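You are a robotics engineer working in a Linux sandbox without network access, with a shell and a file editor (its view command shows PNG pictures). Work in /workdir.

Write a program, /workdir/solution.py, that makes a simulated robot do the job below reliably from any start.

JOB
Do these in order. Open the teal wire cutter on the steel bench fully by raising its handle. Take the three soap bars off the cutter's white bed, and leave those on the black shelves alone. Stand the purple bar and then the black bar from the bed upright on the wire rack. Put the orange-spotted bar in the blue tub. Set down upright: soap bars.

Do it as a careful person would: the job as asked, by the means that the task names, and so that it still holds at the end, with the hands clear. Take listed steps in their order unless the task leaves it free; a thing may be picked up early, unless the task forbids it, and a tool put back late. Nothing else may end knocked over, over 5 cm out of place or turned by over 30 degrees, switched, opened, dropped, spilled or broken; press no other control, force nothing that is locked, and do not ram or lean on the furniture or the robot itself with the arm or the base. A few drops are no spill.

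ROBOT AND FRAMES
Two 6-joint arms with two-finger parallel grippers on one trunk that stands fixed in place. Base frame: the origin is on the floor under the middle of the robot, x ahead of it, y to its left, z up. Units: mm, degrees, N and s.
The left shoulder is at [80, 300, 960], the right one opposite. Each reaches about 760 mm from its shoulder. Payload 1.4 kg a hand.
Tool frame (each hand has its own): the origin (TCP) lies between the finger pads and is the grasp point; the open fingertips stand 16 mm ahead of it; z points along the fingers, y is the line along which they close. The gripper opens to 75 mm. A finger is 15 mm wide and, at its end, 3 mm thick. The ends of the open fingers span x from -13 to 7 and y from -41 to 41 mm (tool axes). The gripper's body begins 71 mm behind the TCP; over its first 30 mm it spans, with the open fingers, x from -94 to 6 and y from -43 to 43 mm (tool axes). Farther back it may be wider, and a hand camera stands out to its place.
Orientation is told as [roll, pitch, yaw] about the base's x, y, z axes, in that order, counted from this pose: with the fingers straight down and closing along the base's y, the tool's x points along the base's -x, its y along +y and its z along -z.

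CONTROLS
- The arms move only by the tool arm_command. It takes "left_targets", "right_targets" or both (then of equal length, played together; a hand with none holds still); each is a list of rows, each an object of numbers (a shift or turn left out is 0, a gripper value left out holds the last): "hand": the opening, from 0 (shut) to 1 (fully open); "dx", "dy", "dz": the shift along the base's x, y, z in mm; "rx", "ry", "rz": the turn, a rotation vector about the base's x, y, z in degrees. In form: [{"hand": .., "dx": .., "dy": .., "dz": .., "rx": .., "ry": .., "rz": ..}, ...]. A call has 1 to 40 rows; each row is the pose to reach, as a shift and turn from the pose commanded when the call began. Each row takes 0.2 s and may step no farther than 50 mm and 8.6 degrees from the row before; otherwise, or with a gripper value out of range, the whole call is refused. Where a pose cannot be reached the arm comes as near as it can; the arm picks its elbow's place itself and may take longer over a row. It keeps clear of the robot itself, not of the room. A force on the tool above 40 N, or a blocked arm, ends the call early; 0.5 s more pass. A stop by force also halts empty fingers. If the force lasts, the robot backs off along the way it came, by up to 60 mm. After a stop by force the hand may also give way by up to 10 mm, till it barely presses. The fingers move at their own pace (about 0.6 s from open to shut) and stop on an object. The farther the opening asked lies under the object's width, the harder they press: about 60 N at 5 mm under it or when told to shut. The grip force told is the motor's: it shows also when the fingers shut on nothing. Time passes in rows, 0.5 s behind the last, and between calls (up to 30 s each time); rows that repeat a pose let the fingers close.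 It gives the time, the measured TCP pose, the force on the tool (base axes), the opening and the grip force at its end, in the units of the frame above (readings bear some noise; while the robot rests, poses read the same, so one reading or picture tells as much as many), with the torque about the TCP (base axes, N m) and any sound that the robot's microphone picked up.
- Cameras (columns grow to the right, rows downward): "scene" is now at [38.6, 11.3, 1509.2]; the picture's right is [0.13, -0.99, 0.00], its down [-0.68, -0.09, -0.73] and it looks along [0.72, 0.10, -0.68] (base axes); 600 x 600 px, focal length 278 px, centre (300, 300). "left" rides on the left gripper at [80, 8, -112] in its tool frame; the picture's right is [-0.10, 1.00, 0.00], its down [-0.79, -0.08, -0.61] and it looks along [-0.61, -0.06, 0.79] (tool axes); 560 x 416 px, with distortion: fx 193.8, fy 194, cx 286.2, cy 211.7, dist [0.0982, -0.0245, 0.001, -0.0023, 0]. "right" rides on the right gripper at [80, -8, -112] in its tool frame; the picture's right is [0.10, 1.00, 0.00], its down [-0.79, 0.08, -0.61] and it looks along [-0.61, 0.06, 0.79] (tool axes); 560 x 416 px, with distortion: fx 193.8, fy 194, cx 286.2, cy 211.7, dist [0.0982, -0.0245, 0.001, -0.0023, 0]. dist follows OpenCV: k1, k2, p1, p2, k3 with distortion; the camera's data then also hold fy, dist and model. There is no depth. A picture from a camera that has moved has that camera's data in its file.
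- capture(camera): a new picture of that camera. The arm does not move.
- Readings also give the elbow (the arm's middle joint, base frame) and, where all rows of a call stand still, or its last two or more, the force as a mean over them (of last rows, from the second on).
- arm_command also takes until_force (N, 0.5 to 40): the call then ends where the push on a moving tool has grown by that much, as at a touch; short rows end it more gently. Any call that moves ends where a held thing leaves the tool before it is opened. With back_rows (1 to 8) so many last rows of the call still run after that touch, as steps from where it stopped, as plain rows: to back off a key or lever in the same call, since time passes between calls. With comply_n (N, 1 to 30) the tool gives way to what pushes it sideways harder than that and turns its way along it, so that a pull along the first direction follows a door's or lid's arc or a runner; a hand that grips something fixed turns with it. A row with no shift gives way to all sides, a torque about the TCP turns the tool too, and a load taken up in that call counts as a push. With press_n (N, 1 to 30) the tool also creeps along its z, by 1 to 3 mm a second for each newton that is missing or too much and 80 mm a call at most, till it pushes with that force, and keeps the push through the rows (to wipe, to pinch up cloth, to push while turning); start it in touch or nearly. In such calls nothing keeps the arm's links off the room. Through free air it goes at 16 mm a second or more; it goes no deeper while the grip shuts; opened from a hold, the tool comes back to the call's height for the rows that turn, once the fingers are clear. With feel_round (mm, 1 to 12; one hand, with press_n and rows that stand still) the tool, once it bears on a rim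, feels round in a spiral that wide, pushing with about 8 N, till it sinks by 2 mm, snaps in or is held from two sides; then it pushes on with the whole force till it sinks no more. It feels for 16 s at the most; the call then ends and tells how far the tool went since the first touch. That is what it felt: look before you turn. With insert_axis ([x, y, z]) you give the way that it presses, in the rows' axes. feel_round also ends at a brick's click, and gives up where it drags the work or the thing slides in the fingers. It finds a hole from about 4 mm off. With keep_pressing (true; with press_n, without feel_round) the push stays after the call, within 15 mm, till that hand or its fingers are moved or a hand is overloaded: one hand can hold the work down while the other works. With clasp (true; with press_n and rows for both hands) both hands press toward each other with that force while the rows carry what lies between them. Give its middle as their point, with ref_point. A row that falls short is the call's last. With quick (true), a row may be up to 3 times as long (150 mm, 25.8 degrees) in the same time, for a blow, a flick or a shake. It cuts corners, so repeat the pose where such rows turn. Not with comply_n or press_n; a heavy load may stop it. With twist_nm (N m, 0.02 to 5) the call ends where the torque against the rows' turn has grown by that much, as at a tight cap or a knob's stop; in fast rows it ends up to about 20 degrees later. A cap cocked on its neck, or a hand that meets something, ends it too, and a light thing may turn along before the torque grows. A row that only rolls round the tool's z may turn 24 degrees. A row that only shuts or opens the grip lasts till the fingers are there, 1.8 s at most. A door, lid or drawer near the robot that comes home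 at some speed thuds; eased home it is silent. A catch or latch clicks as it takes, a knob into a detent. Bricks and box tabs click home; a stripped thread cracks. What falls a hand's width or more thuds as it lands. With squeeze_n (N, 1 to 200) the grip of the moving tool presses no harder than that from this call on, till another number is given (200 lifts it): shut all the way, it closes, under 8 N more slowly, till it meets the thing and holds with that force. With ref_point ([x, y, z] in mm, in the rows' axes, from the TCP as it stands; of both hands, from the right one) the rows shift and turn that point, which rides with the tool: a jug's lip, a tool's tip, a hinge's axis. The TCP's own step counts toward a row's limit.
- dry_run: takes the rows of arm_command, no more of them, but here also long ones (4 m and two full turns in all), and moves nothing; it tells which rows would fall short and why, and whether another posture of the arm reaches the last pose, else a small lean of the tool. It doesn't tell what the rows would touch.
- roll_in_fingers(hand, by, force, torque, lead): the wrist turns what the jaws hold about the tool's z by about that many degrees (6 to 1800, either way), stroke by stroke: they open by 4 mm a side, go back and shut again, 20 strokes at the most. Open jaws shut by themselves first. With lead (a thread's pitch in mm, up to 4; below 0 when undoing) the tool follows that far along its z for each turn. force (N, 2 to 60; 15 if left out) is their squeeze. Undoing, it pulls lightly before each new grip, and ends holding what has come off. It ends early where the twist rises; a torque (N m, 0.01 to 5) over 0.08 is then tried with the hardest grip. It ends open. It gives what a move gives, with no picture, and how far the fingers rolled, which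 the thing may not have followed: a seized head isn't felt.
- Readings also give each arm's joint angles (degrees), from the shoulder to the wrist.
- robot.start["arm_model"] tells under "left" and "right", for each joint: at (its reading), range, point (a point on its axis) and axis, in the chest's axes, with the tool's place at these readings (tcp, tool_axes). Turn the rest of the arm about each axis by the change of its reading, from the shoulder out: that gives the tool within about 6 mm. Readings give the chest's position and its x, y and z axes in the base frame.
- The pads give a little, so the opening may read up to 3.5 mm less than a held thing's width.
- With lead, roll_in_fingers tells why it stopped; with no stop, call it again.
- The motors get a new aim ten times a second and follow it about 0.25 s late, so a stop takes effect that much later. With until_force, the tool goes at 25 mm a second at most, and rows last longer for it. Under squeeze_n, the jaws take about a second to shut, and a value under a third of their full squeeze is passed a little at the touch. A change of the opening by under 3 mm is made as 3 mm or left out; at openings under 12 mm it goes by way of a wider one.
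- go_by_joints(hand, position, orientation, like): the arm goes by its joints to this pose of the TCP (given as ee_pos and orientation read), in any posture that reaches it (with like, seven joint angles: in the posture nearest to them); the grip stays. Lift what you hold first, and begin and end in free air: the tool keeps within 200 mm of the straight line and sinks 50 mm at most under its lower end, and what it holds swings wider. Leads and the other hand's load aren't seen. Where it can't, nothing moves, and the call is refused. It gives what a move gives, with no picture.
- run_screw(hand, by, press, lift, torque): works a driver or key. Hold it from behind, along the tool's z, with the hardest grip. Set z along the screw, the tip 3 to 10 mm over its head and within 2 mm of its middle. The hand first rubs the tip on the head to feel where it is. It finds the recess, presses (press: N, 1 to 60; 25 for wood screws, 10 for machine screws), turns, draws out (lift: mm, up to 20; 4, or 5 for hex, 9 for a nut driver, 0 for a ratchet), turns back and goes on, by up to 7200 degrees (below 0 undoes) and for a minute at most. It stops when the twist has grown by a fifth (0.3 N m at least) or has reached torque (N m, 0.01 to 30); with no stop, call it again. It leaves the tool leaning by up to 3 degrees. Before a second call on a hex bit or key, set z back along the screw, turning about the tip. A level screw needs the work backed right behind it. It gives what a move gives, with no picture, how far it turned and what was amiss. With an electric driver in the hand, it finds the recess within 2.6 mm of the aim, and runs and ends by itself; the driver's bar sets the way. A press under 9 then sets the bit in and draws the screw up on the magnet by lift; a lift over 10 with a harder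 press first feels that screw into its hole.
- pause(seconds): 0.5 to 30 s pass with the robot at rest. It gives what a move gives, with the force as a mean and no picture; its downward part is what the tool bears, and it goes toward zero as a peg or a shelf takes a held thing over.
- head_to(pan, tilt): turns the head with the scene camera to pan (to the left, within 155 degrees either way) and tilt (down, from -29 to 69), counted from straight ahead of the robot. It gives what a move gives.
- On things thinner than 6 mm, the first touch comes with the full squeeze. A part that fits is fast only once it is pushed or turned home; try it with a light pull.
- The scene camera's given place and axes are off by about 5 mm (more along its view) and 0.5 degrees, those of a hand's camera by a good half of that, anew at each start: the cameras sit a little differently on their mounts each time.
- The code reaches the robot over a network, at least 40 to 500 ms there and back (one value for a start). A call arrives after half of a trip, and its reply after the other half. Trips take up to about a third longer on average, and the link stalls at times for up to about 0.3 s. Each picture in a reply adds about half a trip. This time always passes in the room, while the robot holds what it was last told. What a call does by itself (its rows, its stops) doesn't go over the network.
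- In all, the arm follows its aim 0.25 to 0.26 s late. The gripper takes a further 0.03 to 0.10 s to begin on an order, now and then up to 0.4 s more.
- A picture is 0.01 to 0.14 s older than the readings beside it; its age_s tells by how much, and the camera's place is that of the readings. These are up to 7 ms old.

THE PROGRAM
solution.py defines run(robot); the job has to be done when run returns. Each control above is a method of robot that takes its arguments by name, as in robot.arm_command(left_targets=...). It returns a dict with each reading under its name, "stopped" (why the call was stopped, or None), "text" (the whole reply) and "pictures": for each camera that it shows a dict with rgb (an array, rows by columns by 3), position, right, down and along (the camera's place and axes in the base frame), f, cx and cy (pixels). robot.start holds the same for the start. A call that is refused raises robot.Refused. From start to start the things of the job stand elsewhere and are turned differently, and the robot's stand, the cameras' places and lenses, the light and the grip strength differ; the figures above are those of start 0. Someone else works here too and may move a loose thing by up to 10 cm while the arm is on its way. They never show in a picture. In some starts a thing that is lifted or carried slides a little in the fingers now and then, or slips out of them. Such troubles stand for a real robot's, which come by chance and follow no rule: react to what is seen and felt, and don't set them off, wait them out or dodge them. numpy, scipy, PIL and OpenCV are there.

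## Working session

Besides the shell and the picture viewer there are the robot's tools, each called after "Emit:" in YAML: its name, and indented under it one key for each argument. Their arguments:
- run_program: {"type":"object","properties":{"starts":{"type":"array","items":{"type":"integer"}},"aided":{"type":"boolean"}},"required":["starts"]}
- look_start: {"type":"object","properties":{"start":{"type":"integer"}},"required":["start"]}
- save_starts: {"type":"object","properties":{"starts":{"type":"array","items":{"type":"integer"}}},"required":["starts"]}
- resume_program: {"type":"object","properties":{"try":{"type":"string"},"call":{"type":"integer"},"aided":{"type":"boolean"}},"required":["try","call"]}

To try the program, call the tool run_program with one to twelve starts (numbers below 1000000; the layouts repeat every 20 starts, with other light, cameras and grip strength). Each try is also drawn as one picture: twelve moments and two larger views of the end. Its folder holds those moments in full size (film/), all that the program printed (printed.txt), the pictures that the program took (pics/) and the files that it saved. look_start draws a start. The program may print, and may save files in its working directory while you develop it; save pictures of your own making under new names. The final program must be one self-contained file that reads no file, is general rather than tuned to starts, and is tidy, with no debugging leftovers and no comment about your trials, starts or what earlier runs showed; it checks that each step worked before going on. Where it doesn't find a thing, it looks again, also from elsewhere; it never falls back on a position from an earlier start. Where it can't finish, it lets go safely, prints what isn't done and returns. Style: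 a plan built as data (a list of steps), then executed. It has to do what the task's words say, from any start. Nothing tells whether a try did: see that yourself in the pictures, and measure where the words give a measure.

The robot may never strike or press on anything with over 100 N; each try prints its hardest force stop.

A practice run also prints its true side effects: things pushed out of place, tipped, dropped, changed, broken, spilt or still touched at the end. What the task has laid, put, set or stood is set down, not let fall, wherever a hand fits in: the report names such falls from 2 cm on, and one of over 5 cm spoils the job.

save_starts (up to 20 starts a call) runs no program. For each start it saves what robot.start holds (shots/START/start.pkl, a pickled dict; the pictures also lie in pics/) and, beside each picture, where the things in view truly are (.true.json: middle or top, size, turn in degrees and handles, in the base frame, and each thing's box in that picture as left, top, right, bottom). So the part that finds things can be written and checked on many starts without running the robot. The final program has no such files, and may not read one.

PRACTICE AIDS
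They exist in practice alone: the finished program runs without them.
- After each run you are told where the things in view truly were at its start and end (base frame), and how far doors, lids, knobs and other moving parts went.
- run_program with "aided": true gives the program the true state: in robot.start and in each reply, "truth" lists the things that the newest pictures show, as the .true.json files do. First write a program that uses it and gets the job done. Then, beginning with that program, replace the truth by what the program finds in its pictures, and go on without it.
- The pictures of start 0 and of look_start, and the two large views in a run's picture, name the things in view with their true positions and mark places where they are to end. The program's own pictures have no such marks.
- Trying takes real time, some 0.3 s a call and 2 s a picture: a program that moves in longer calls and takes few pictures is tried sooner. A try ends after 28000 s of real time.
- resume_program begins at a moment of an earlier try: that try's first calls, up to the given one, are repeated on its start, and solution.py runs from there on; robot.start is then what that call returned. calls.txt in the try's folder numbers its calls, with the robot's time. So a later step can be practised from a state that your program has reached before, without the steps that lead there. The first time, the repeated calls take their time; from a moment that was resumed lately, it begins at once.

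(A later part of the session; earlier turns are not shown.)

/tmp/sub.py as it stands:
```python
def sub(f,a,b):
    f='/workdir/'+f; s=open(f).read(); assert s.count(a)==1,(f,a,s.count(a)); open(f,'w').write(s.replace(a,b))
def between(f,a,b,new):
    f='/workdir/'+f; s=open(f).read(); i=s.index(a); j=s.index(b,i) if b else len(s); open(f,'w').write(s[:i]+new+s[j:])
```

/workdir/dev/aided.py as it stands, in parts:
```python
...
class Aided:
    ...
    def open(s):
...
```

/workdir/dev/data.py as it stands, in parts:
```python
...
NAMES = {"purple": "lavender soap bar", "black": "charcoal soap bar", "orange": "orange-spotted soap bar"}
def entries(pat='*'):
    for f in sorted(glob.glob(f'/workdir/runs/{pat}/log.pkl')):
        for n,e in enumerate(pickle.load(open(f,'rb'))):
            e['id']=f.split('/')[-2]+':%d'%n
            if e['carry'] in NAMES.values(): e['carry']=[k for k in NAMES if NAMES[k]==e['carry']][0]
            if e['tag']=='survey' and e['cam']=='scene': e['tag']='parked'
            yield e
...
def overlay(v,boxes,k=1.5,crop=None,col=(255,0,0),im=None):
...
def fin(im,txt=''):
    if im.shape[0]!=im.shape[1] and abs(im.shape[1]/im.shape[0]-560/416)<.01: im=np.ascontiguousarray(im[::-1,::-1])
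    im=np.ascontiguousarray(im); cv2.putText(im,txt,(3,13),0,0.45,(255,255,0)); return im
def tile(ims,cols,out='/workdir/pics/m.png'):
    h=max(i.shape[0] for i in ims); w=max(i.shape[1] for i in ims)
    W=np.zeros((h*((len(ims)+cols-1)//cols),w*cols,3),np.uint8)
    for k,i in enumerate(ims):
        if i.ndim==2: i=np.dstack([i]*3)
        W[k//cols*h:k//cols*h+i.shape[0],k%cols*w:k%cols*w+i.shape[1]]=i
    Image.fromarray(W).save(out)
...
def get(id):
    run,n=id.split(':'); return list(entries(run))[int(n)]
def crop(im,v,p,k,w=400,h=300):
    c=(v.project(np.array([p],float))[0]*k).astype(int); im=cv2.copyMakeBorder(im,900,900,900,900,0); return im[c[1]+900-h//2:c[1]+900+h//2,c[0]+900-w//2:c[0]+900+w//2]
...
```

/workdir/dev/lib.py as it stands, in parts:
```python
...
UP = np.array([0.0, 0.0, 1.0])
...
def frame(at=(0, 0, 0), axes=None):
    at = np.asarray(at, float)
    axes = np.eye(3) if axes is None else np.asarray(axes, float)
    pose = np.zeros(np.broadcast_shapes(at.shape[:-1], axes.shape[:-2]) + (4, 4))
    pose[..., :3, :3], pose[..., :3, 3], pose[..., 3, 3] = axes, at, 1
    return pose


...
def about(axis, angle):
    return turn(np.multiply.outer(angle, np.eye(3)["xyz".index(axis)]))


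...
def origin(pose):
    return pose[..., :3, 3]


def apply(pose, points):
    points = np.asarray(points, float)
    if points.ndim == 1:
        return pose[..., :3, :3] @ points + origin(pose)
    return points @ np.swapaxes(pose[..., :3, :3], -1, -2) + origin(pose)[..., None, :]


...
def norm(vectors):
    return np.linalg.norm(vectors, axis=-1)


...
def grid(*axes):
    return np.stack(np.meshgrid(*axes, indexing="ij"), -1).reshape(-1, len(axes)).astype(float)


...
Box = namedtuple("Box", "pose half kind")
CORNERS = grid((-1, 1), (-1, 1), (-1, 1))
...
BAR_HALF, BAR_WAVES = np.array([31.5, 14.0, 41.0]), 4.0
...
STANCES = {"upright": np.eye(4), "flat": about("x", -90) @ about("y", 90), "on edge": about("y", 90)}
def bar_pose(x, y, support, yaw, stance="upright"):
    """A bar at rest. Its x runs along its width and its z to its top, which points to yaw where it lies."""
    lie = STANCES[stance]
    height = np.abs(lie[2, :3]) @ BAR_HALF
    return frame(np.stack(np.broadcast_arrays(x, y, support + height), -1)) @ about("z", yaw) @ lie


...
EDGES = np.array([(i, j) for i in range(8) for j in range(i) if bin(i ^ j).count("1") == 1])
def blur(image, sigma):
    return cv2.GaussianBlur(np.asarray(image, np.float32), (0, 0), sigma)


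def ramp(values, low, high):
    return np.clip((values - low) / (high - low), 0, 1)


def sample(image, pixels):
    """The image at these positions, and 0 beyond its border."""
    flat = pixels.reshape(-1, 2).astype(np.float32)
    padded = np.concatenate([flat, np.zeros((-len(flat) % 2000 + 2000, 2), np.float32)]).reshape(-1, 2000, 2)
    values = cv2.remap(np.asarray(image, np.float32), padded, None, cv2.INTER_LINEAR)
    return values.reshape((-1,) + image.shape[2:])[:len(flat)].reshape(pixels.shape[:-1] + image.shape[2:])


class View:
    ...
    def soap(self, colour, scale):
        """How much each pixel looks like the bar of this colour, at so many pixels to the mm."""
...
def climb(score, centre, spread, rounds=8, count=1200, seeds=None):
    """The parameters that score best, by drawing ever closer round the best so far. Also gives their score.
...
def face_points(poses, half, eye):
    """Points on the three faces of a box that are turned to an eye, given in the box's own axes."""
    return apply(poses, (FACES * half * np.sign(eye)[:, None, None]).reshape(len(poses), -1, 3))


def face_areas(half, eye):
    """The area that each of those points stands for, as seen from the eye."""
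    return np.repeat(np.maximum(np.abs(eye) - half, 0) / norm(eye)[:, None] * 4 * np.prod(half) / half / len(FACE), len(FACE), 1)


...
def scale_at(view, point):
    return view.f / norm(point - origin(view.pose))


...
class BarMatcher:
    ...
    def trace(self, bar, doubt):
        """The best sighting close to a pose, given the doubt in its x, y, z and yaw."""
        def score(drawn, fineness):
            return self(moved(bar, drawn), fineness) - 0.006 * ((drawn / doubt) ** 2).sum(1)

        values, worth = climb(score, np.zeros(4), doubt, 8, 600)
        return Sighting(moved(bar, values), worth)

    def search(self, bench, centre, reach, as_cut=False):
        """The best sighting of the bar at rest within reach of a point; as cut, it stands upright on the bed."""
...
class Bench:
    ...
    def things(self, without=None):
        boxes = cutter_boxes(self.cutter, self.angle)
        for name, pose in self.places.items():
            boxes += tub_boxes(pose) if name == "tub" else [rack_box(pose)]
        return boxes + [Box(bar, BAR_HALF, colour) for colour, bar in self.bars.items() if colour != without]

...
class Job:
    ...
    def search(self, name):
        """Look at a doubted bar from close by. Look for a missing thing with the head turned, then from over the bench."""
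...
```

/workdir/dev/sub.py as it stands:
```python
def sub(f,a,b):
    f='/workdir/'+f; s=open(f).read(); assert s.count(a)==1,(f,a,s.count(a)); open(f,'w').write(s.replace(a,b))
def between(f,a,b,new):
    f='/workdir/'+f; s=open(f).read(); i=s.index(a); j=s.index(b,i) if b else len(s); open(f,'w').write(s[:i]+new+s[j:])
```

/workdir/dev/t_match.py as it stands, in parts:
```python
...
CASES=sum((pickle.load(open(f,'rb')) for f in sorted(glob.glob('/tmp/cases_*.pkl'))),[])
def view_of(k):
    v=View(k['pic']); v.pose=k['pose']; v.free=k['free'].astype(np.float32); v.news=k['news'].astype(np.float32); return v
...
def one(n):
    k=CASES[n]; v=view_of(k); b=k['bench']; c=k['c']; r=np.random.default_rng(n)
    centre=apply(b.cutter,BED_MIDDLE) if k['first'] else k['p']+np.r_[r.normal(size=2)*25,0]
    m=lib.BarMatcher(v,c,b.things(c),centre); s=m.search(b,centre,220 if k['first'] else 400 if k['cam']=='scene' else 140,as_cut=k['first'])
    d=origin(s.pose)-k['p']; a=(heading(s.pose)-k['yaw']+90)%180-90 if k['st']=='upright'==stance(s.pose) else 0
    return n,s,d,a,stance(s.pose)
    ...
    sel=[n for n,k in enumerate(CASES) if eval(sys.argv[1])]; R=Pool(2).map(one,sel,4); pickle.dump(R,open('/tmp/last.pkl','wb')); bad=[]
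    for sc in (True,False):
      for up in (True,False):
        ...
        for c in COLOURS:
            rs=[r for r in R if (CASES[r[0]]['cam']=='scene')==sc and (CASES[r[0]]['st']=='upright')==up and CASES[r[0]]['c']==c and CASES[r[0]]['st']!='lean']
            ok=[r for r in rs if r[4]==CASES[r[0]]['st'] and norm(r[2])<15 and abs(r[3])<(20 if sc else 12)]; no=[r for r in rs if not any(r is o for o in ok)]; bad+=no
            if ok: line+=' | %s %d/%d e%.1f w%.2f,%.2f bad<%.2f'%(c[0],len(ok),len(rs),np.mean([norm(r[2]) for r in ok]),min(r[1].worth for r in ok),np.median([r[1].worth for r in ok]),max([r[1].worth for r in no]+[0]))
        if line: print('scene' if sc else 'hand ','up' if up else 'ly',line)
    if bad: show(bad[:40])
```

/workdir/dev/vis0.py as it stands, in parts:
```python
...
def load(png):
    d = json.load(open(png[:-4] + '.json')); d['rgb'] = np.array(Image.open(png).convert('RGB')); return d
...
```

View /workdir/pics/m.png

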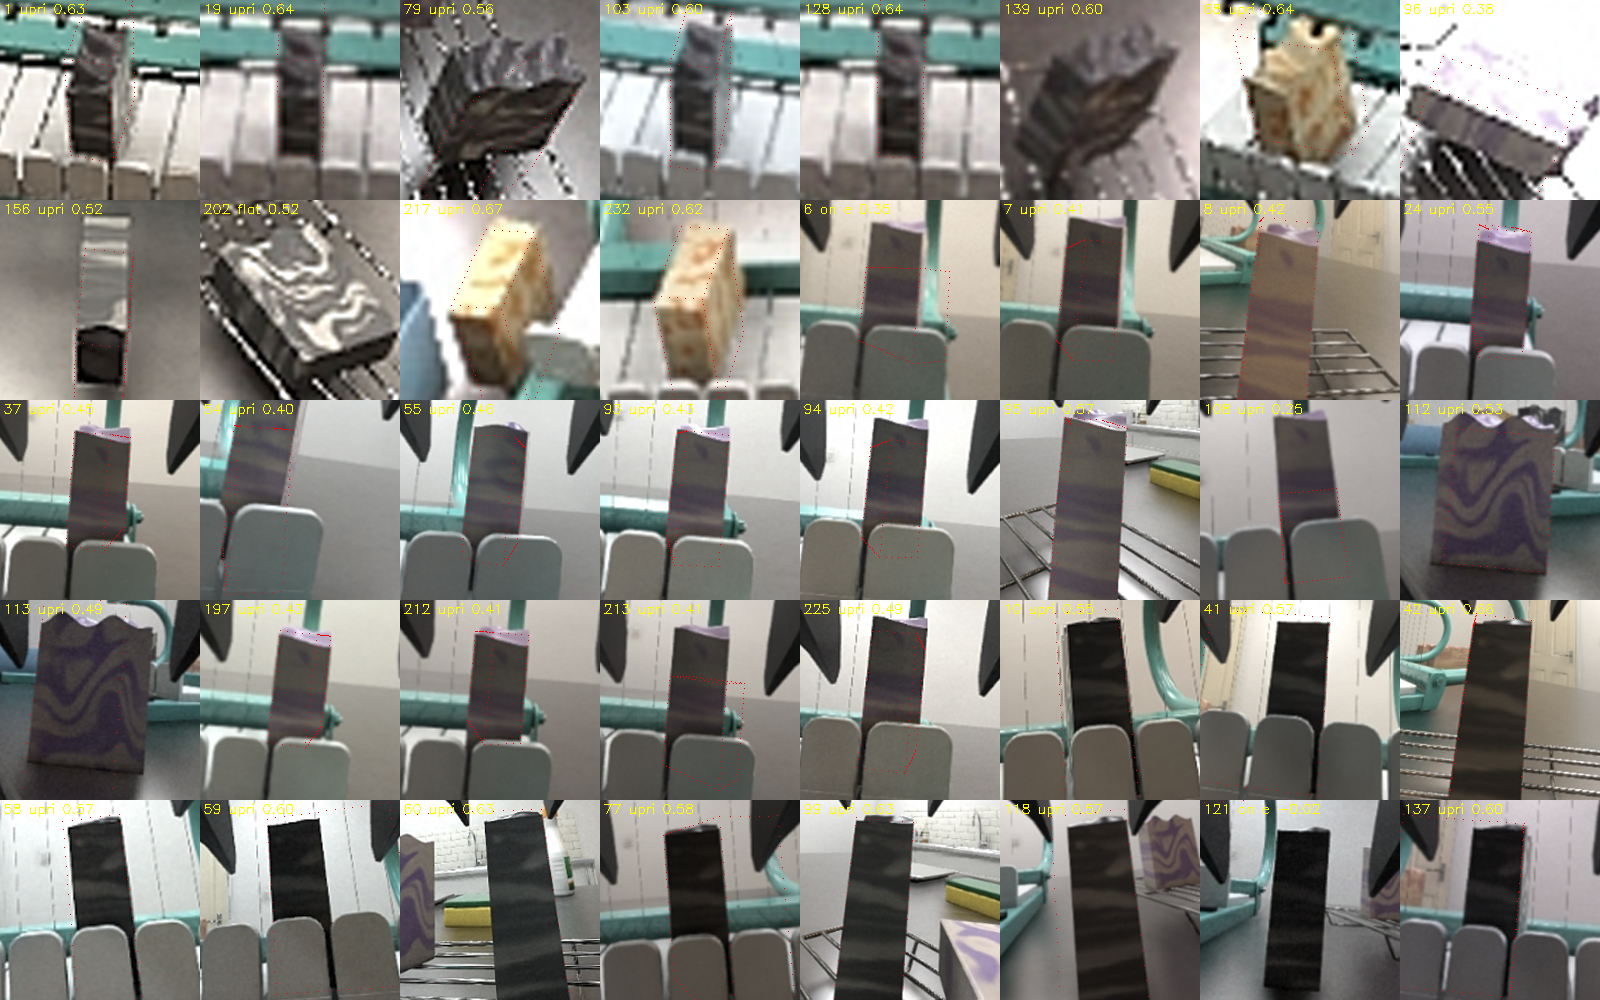

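```bash
cd /workdir/dev && sed -i "s/'run'/'<module>'/g" mk_cases.py && OMP_NUM_THREADS=1 python mk_cases.py 014 && python - <<'E'
from sub import *
sub('dev/t_match.py',"    m=lib.BarMatcher(v,c,b.things(c),centre); s=m.search(","""    if k['tag'] in ('home_in','set_down') and k['cam']!='scene':
        centre=k['p']+np.r_[r.normal(size=2)*(7,5),0]; m=lib.BarMatcher(v,c,b.things(c),centre); s=m.trace(bar_pose(*centre[:2],centre[2]-41.5,k['yaw']+r.normal()*3),(11,10,2.5,3))
    else: m=lib.BarMatcher(v,c,b.things(c),centre); s=m.search(""")
sub('dev/t_match.py',"    for sc in (True,False):","    kind=lambda k:'scene' if k['cam']=='scene' else 'trace' if k['tag'] in ('home_in','set_down') else 'above'\n    for sc in ('scene','above','trace'):")
sub('dev/t_match.py',"(CASES[r[0]]['cam']=='scene')==sc","kind(CASES[r[0]])==sc")
sub('dev/t_match.py',"(20 if sc else 12)","(20 if sc=='scene' else 12)")
sub('dev/t_match.py',"print('scene' if sc else 'hand ',","print(sc,")
E
OMP_NUM_THREADS=1 python t_match.py True
cat > x1.py <<'E'
import os
PA=eval(os.environ.get('P','{}'))
class BarMatcher(BarMatcher):
    POINTS = np.linspace(*np.swapaxes(np.minimum(CORNERS[EDGES] * BAR_HALF, BAR_HALF - BAR_WAVES * UP * PA.get('wv',.5)), 0, 1), 13, axis=1)[:, 1::2]
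    def __init__(self, view, colour, others, near):
        super().__init__(view, colour, others, near)
        disc=lambda mm: cv2.getStructuringElement(cv2.MORPH_ELLIPSE,(2*max(round(mm*self.scale),1)+1,)*2)
        s=self.soap.astype(np.float32)
        if colour=='black': s=cv2.morphologyEx(cv2.morphologyEx(s,cv2.MORPH_OPEN,disc(PA.get('op',2.5))),cv2.MORPH_CLOSE,disc(PA.get('cl',7)))
        else: s=cv2.morphologyEx(s,cv2.MORPH_CLOSE,disc(PA.get('cl',7)))
        self.soap=s
    def __call__(self, poses, fineness):
        fine=max(1.1,PA.get('fr',.8)*self.scale); reach = max(7 * self.scale, fine) ** (1 - fineness) * fine ** fineness
        if reach not in self.blurred:
            self.blurred[reach] = blur(self.tones, 0.5 * reach)
        eye = apply(np.linalg.inv(poses), origin(self.view.pose))
        facing = (self.MIDDLES * eye[:, None] - BAR_HALF) / norm(eye)[:, None, None]
        less, more = np.moveaxis(np.sort(facing - 9 * (self.MIDDLES == 0), -1)[..., 1:], -1, 0)
        pixels, shown = self.shown(apply(poses, self.POINTS.reshape(-1, 3)).reshape(-1, *self.POINTS.shape))
        along = pixels[:, :, -1] - pixels[:, :, 0]
        out = along[..., ::-1] * (1, -1) / (norm(along)[..., None] + 1e-6)
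        out = (out * np.sign((out * (pixels[:, :, 0] - pixels.mean((1, 2))[:, None])).sum(-1, keepdims=True)))[:, :, None]
        steps = sample(self.blurred[reach], pixels + reach*out) - sample(self.blurred[reach], pixels - reach*out)
        steps = norm(steps[:,:,:-2]+steps[:,:,1:-1]+steps[:,:,2:])/3
        steps = steps[:,:,[0,0,1,2,3,3]]
        d=max(PA.get('d',4)*self.scale,reach+.5)
        inside, outside = sample(self.soap, pixels - d*out), sample(self.soap, pixels + d*out)
        rim=(less<=0)[...,None]; fl=PA.get('fl',.35)
        credit = steps / (steps + PA.get('k',0.6)) * (fl+(1-fl)*inside) * (1-PA.get('ou',.4)*outside*rim)
        lengths = (norm(along) * np.where(less > 0, PA.get('in',0.7) * ramp(less, 0.03, 0.2), more > 0))[...,None]*shown/6
        edges = (lengths * credit).sum((1,2)) / (lengths.sum((1,2)) + PA.get('L',40) * self.scale)
        pixels, shown = self.shown(face_points(poses, BAR_HALF, eye))
        areas = face_areas(BAR_HALF, eye) + 1e-6
        in_view = ramp((areas * shown).sum(1) / areas.sum(1), 0.15, 0.55) * (norm(eye) > 90)
        coloured = ramp((areas * shown * sample(self.soap, pixels)).sum(1) / ((areas * shown).sum(1) + 100), 0.05, 0.6)
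        return edges * np.sqrt(coloured * in_view)
E
X=x1.py OMP_NUM_THREADS=1 python t_match.py True
```

```text
014 Counter({(False, 'upright'): 53, (True, 'upright'): 41, (False, 'flat'): 15, (False, 'on edge'): 9, (True, 'flat'): 6, (False, 'lean'): 6, (True, 'on edge'): 4, (True, 'lean'): 3})
scene up  | p 38/38 e2.8 w0.57,0.63 bad<0.00 | b 31/37 e2.8 w0.51,0.62 bad<0.64 | o 34/35 e2.2 w0.65,0.67 bad<0.64
scene ly  | p 3/4 e3.8 w0.40,0.60 bad<0.38 | b 1/3 e7.0 w0.50,0.50 bad<0.52 | o 2/4 e4.1 w0.68,0.68 bad<0.67
above up  | p 7/7 e2.4 w0.57,0.60 bad<0.00 | b 7/10 e3.7 w0.53,0.55 bad<0.58 | o 2/4 e3.5 w0.64,0.64 bad<0.65
above ly  | p 5/9 e8.4 w0.38,0.48 bad<0.52 | b 4/7 e3.2 w0.42,0.46 bad<0.50 | o 3/8 e2.7 w0.61,0.61 bad<0.66
trace up  | p 37/38 e5.1 w0.52,0.59 bad<0.40 | b 34/35 e5.7 w0.55,0.65 bad<0.56 | o 32/32 e4.0 w0.58,0.64 bad<0.00
scene up  | p 30/38 e3.2 w0.48,0.57 bad<0.60 | b 35/37 e4.2 w0.38,0.60 bad<0.45 | o 35/35 e2.7 w0.56,0.65 bad<0.00
scene ly  | p 2/4 e2.9 w0.48,0.49 bad<0.31 | b 1/3 e6.1 w0.39,0.39 bad<0.40 | o 3/4 e3.7 w0.57,0.67 bad<0.58
above up  | p 7/7 e2.6 w0.47,0.60 bad<0.00 | b 8/10 e2.8 w0.45,0.50 bad<0.52 | o 3/4 e3.7 w0.62,0.62 bad<0.57
above ly  | p 3/9 e7.0 w0.33,0.37 bad<0.35 | b 4/7 e2.5 w0.35,0.40 bad<0.37 | o 6/8 e1.7 w0.58,0.61 bad<0.63
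trace up  | p 36/38 e5.5 w0.30,0.49 bad<0.37 | b 34/35 e5.6 w0.50,0.64 bad<0.62 | o 32/32 e3.6 w0.58,0.64 bad<0.00
```

```bash
cd /workdir/dev && cat > t_diag.py <<'E'
from t_match import *
R=pickle.load(open('/tmp/last.pkl','rb')); ims=[]
bad=[r for r in R if CASES[r[0]]['st']!='lean' and not (r[4]==CASES[r[0]]['st'] and norm(r[2])<15 and abs(r[3])<20)]
def f(r):
    n,s,d,a,st=r; k=CASES[n]; v=view_of(k); b=k['bench']; m=lib.BarMatcher(v,k['c'],b.things(k['c']),k['p']); lie=STANCES[k['st']]
    pose=lambda d: frame(k['p']+d[...,:3])@about('z',d[...,3])@lie
    val,w=climb(lambda d,f:m(pose(d),f)-.01*((d[:,:3]/(4,4,2))**2).sum(1),None,(3,3,1,5),7,600,grid((0,),(0,),(0,),range(0,180,3)))
    z=1.2/scale_at(v,k['p']); im=overlay(v,[Box(pose(val),BAR_HALF,'x')],z,col=(0,255,0)); im=overlay(v,[Box(s.pose,BAR_HALF,'x')],z,im=im)
    so=cv2.resize(m.soap*255*v.free,None,fx=z,fy=z).astype(np.uint8); g=(lambda x:x) if k['cam']=='scene' else (lambda x:x[::-1,::-1])
    return [fin(g(crop(im,v,k['p'],z,180,180)),'%d %s %.2f/%.2f'%(n,st[:2],s.worth,w)),g(crop(so,v,k['p'],z,180,180))]
tile(sum(Pool(2).map(f,bad[:int(sys.argv[1])]),[]),10)
E
X=x1.py OMP_NUM_THREADS=1 python t_diag.py 35
```

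```text
(no output)
```

View /workdir/pics/m.png

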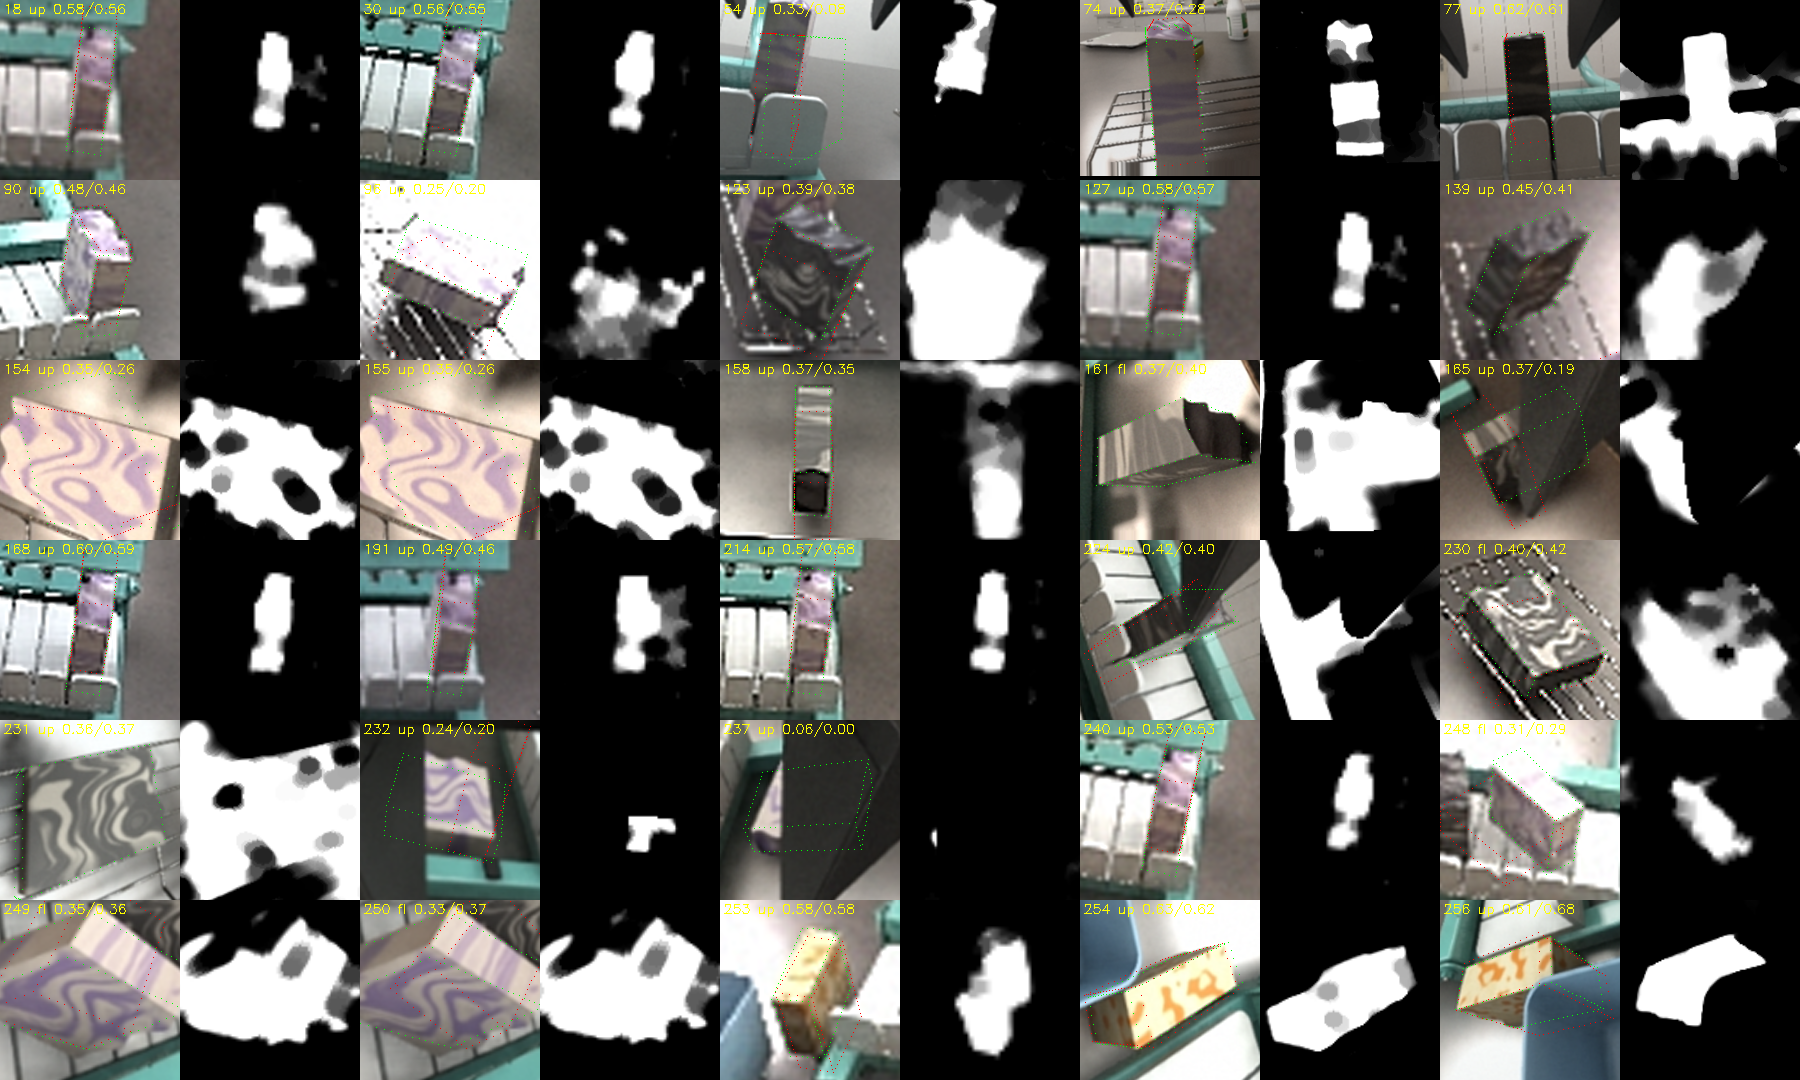

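```bash
cd /workdir && grep -il "slip\|left the tool" runs/*/printed.txt; for r in 007_start23 009_start23 010_start23; do echo == $r; grep -i -B2 -A3 "slip\|left the tool" runs/$r/printed.txt | cut -c1-220 | head -24; done
```

```text
runs/006_start6/printed.txt
runs/010_start23/printed.txt
== 007_start23
== 009_start23
== 010_start23
purple bar: from the bed to the rack with the right hand
    lo 72,1,35 t0 f33 l0
stand the purple bar on the rack: the purple bar slipped from the fingers
purple bar: from the bed to the rack with the right hand
    lo 71,2,33 t0 f33 l0
stand the purple bar on the rack: the purple bar slipped from the fingers
purple bar: from the bed to the rack with the right hand
    li 14,2,8 t0 f85 l3 | li 10,1,9 t1 f82 l-3 | pr 11,-4,11 t1 f68 l0 | ne 11,-3,11 t0 f29 l-2 | do 10,-3,11 t2 f22 l8
   off purple [-0. -4.  0.] 0
```

```bash
cd /workdir && head -20 runs/006_start6/printed.txt | cut -c1-200; cd dev; python - <<'E'
from data import *
L=list(entries('010_start23')); ims=[]
for e in L[:24]:
    if e['cam']!='scene' and (e['carry'] or e['tag'] not in ('approach_handle',)):
        t=e['T'].get(NAMES['purple'],{}); print(e['id'][-3:],e['tag'],e['carry'],e['reading'][e['cam']+'_grip_width'],e['reading'][e['cam']+'_finger_force'],e['reading'][e['cam']+'_ee_pos'],t.get('centre'),t.get('yaw'),e['reading'].get('stopped'),e['reading']['clock'])
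E
```

```text
handle left [-90.   0.  80. -90.   4.] 38.4 85.0 10.075445175170898
at left [ 546.   59. 1164.] e [-3.1 -0.7  2.7] w 46.1  
grip left [ 547.   59. 1176.] e [-1.7 -1.4 14.4] w 19.7  
to 85 is 84.4 left [ 700.   59. 1194.] e [-0.2 -0.7 14.7] w 16.3  
rel left [ 700.   59. 1207.] e [0. 0. 0.] w 46.1  
angle 74.9
pre nudge left [ 656.   64. 1199.] e [-1.6  4.  11.9] w 18.7  
nudge 85 left [ 678.   62. 1196.] e [ 3.1  1.6 12. ] w 18.2  
travel left [ 534.  175. 1208.] e [0. 0. 0.] w 9.8 stopped in row 6 (left hand): the held thing left the tool;  
angle 55.3
Traceback (most recent call last):
  File "solution.py", line 604, in run
    if s.move(n, goal): break
       ~~~~~~^^^^^^^^^
  File "solution.py", line 555, in move
    pr, m = opts[0]; h = m.hand; g = GRASPS[m.grasp]; tool = bar @ g
3:1 handle None 50.0 0.1 [621.0, -205.6, 1169.8] [705.0, -356.0, 965.0] 88.0 None 20.2
3:2 handle None 50.0 0.1 [660.4, -208.8, 1152.6] [705.0, -356.0, 965.0] 88.0 None 23.1
3:3 hat None 50.0 0.0 [694.3, -220.1, 1154.0] [705.0, -356.0, 965.0] 88.0 None 26.1
3:4 hpinch None 20.5 58.8 [694.5, -220.4, 1150.7] [705.0, -356.0, 965.0] 88.0 None 28.2
3:5 hend None 18.8 59.1 [771.2, -221.8, 1170.9] [705.0, -355.0, 965.0] 88.0 None 31.5
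3:6 after None 29.8 0.1 [712.9, -209.6, 1184.7] [705.0, -355.0, 965.0] 88.0 None 35.4
3:8 handle None 11.5 0.1 [704.4, -268.9, 1175.1] [705.0, -355.0, 965.0] 88.0 None 50.6
3:9 handle None 11.5 0.1 [734.1, -269.9, 1172.6] [705.0, -355.0, 965.0] 88.0 None 53.1
:10 hend None 11.5 0.1 [792.4, -276.3, 1156.9] [705.0, -355.0, 965.0] 88.0 None 56.4
:11 after None 11.5 0.0 [733.5, -265.1, 1176.2] [705.0, -355.0, 965.0] 88.0 None 58.9
:13 pre None 75.0 0.1 [637.5, -351.1, 1017.0] [705.0, -355.0, 965.0] 88.0 None 73.4
:14 pre None 75.0 0.2 [667.5, -355.9, 984.2] [705.0, -355.0, 965.0] 88.0 None 76.5
:15 at None 75.0 0.0 [698.7, -358.7, 967.7] [705.0, -355.0, 965.0] 88.0 None 79.4
:16 lost purple 0.0 41.6 [703.4, -359.4, 1035.5] [703.0, -354.0, 965.0] 88.0 stopped in row 6 (right hand): the held thing left the tool; the commanded pose is now the measured one 83.9
:19 pre None 75.0 0.1 [634.2, -355.1, 1015.2] [703.0, -354.0, 965.0] 88.0 None 98.4
:20 pre None 75.0 0.0 [667.6, -352.5, 984.1] [703.0, -354.0, 965.0] 88.0 None 101.5
:21 at None 75.0 0.1 [698.7, -355.0, 967.5] [703.0, -354.0, 965.0] 88.0 None 104.4
:22 lost purple 0.0 39.6 [704.4, -354.5, 1033.9] [703.0, -351.0, 965.0] 86.0 stopped in row 6 (right hand): the held thing left the tool; the commanded pose is now the measured one 108.9
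```

```bash
cd /workdir/dev && cat > t_tune.py <<'E'
import os; os.environ['X']='x1.py'
from t_match import *
def vis(n):
    k=CASES[n]; v=view_of(k); m=lib.BarMatcher(v,k['c'],k['bench'].things(k['c']),k['p']); P=k['p']+grid((-15,15),(-15,15),(10,))+(origin(v.pose)-k['p'])/norm(origin(v.pose)-k['p'])*35
    return m.shown(P)[1].mean()
kind=lambda k:'scene' if k['cam']=='scene' else 'trace' if k['tag'] in ('home_in','set_down') else 'above'
if os.path.exists('/tmp/sel.pkl'): sel=pickle.load(open('/tmp/sel.pkl','rb'))
else:
    sel=[n for n,k in enumerate(CASES) if k['st']!='lean' and (kind(k)!='above' or vis(n)>.9) and (kind(k)!='trace' or n%2)]; pickle.dump(sel,open('/tmp/sel.pkl','wb'))
def ev(P):
    lib.PA.clear(); lib.PA.update(P)
    with Pool(2) as p: R=p.map(one,sel,4)
    C=Counter(); N=Counter(); e=[]
    for n,s,d,a,st in R:
        k=CASES[n]; key=kind(k)[0]+('U' if k['st']=='upright' else 'L'); N[key]+=1
        ok=st==k['st'] and norm(d)<(24 if k['first'] else 13) and abs(a)<(20 if k['cam']=='scene' else 12); C[key]+=ok
        if ok: e.append(norm(d))
    print(P,' '.join('%s %d/%d'%(k,C[k],N[k]) for k in sorted(N)),sum(C.values()),'e%.2f'%np.mean(e),flush=True); return sum(C.values())-np.mean(e)*2
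if __name__=='__main__':
    best=eval(sys.argv[1]); top=ev(best)
    for key,vals in eval(sys.argv[2]):
        for x in vals:
            s=ev({**best,key:x})
            if s>top+.3: top,best=s,{**best,key:x}
    print('best',best)
E
OMP_NUM_THREADS=1 nohup python t_tune.py "{}" "[('fl',(.6,1)),('ou',(0,.7)),('k',(.35,1)),('in',(1.1,)),('L',(15,90)),('wv',(0,1)),('d',(2.5,)),('cl',(4,11)),('fr',(.5,1.3))]" > /tmp/tune.txt 2>&1 &
sleep 570; cat /tmp/tune.txt
```

```text
{} aL 13/20 aU 18/18 sL 6/11 sU 100/110 tU 46/47 183 e3.66
{'fl': 0.6} aL 15/20 aU 18/18 sL 5/11 sU 107/110 tU 46/47 191 e3.41
{'fl': 1} aL 11/20 aU 16/18 sL 6/11 sU 109/110 tU 45/47 187 e3.71
{'fl': 0.6, 'ou': 0} aL 14/20 aU 18/18 sL 5/11 sU 103/110 tU 47/47 187 e3.47
{'fl': 0.6, 'ou': 0.7} aL 15/20 aU 17/18 sL 5/11 sU 104/110 tU 46/47 187 e3.55
{'fl': 0.6, 'k': 0.35} aL 12/20 aU 18/18 sL 4/11 sU 104/110 tU 46/47 184 e3.60
{'fl': 0.6, 'k': 1} aL 15/20 aU 18/18 sL 6/11 sU 107/110 tU 47/47 193 e3.36
{'fl': 0.6, 'k': 1, 'in': 1.1} aL 13/20 aU 18/18 sL 6/11 sU 109/110 tU 47/47 193 e3.38
```

```bash
sleep 500; tail -n +9 /tmp/tune.txt
```

```text
{'fl': 0.6, 'k': 1, 'L': 15} aL 13/20 aU 18/18 sL 7/11 sU 108/110 tU 47/47 193 e3.37
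{'fl': 0.6, 'k': 1, 'L': 90} aL 15/20 aU 18/18 sL 7/11 sU 106/110 tU 45/47 191 e3.37
{'fl': 0.6, 'k': 1, 'wv': 0} aL 15/20 aU 18/18 sL 6/11 sU 107/110 tU 47/47 193 e3.36
{'fl': 0.6, 'k': 1, 'wv': 1} aL 15/20 aU 18/18 sL 6/11 sU 107/110 tU 47/47 193 e3.36
{'fl': 0.6, 'k': 1, 'd': 2.5} aL 13/20 aU 18/18 sL 6/11 sU 107/110 tU 47/47 191 e3.40
{'fl': 0.6, 'k': 1, 'cl': 4} aL 16/20 aU 18/18 sL 6/11 sU 105/110 tU 46/47 191 e3.41
{'fl': 0.6, 'k': 1, 'cl': 11} aL 16/20 aU 18/18 sL 7/11 sU 106/110 tU 47/47 194 e3.55
{'fl': 0.6, 'k': 1, 'cl': 11, 'fr': 0.5} aL 16/20 aU 18/18 sL 7/11 sU 106/110 tU 47/47 194 e3.55
```

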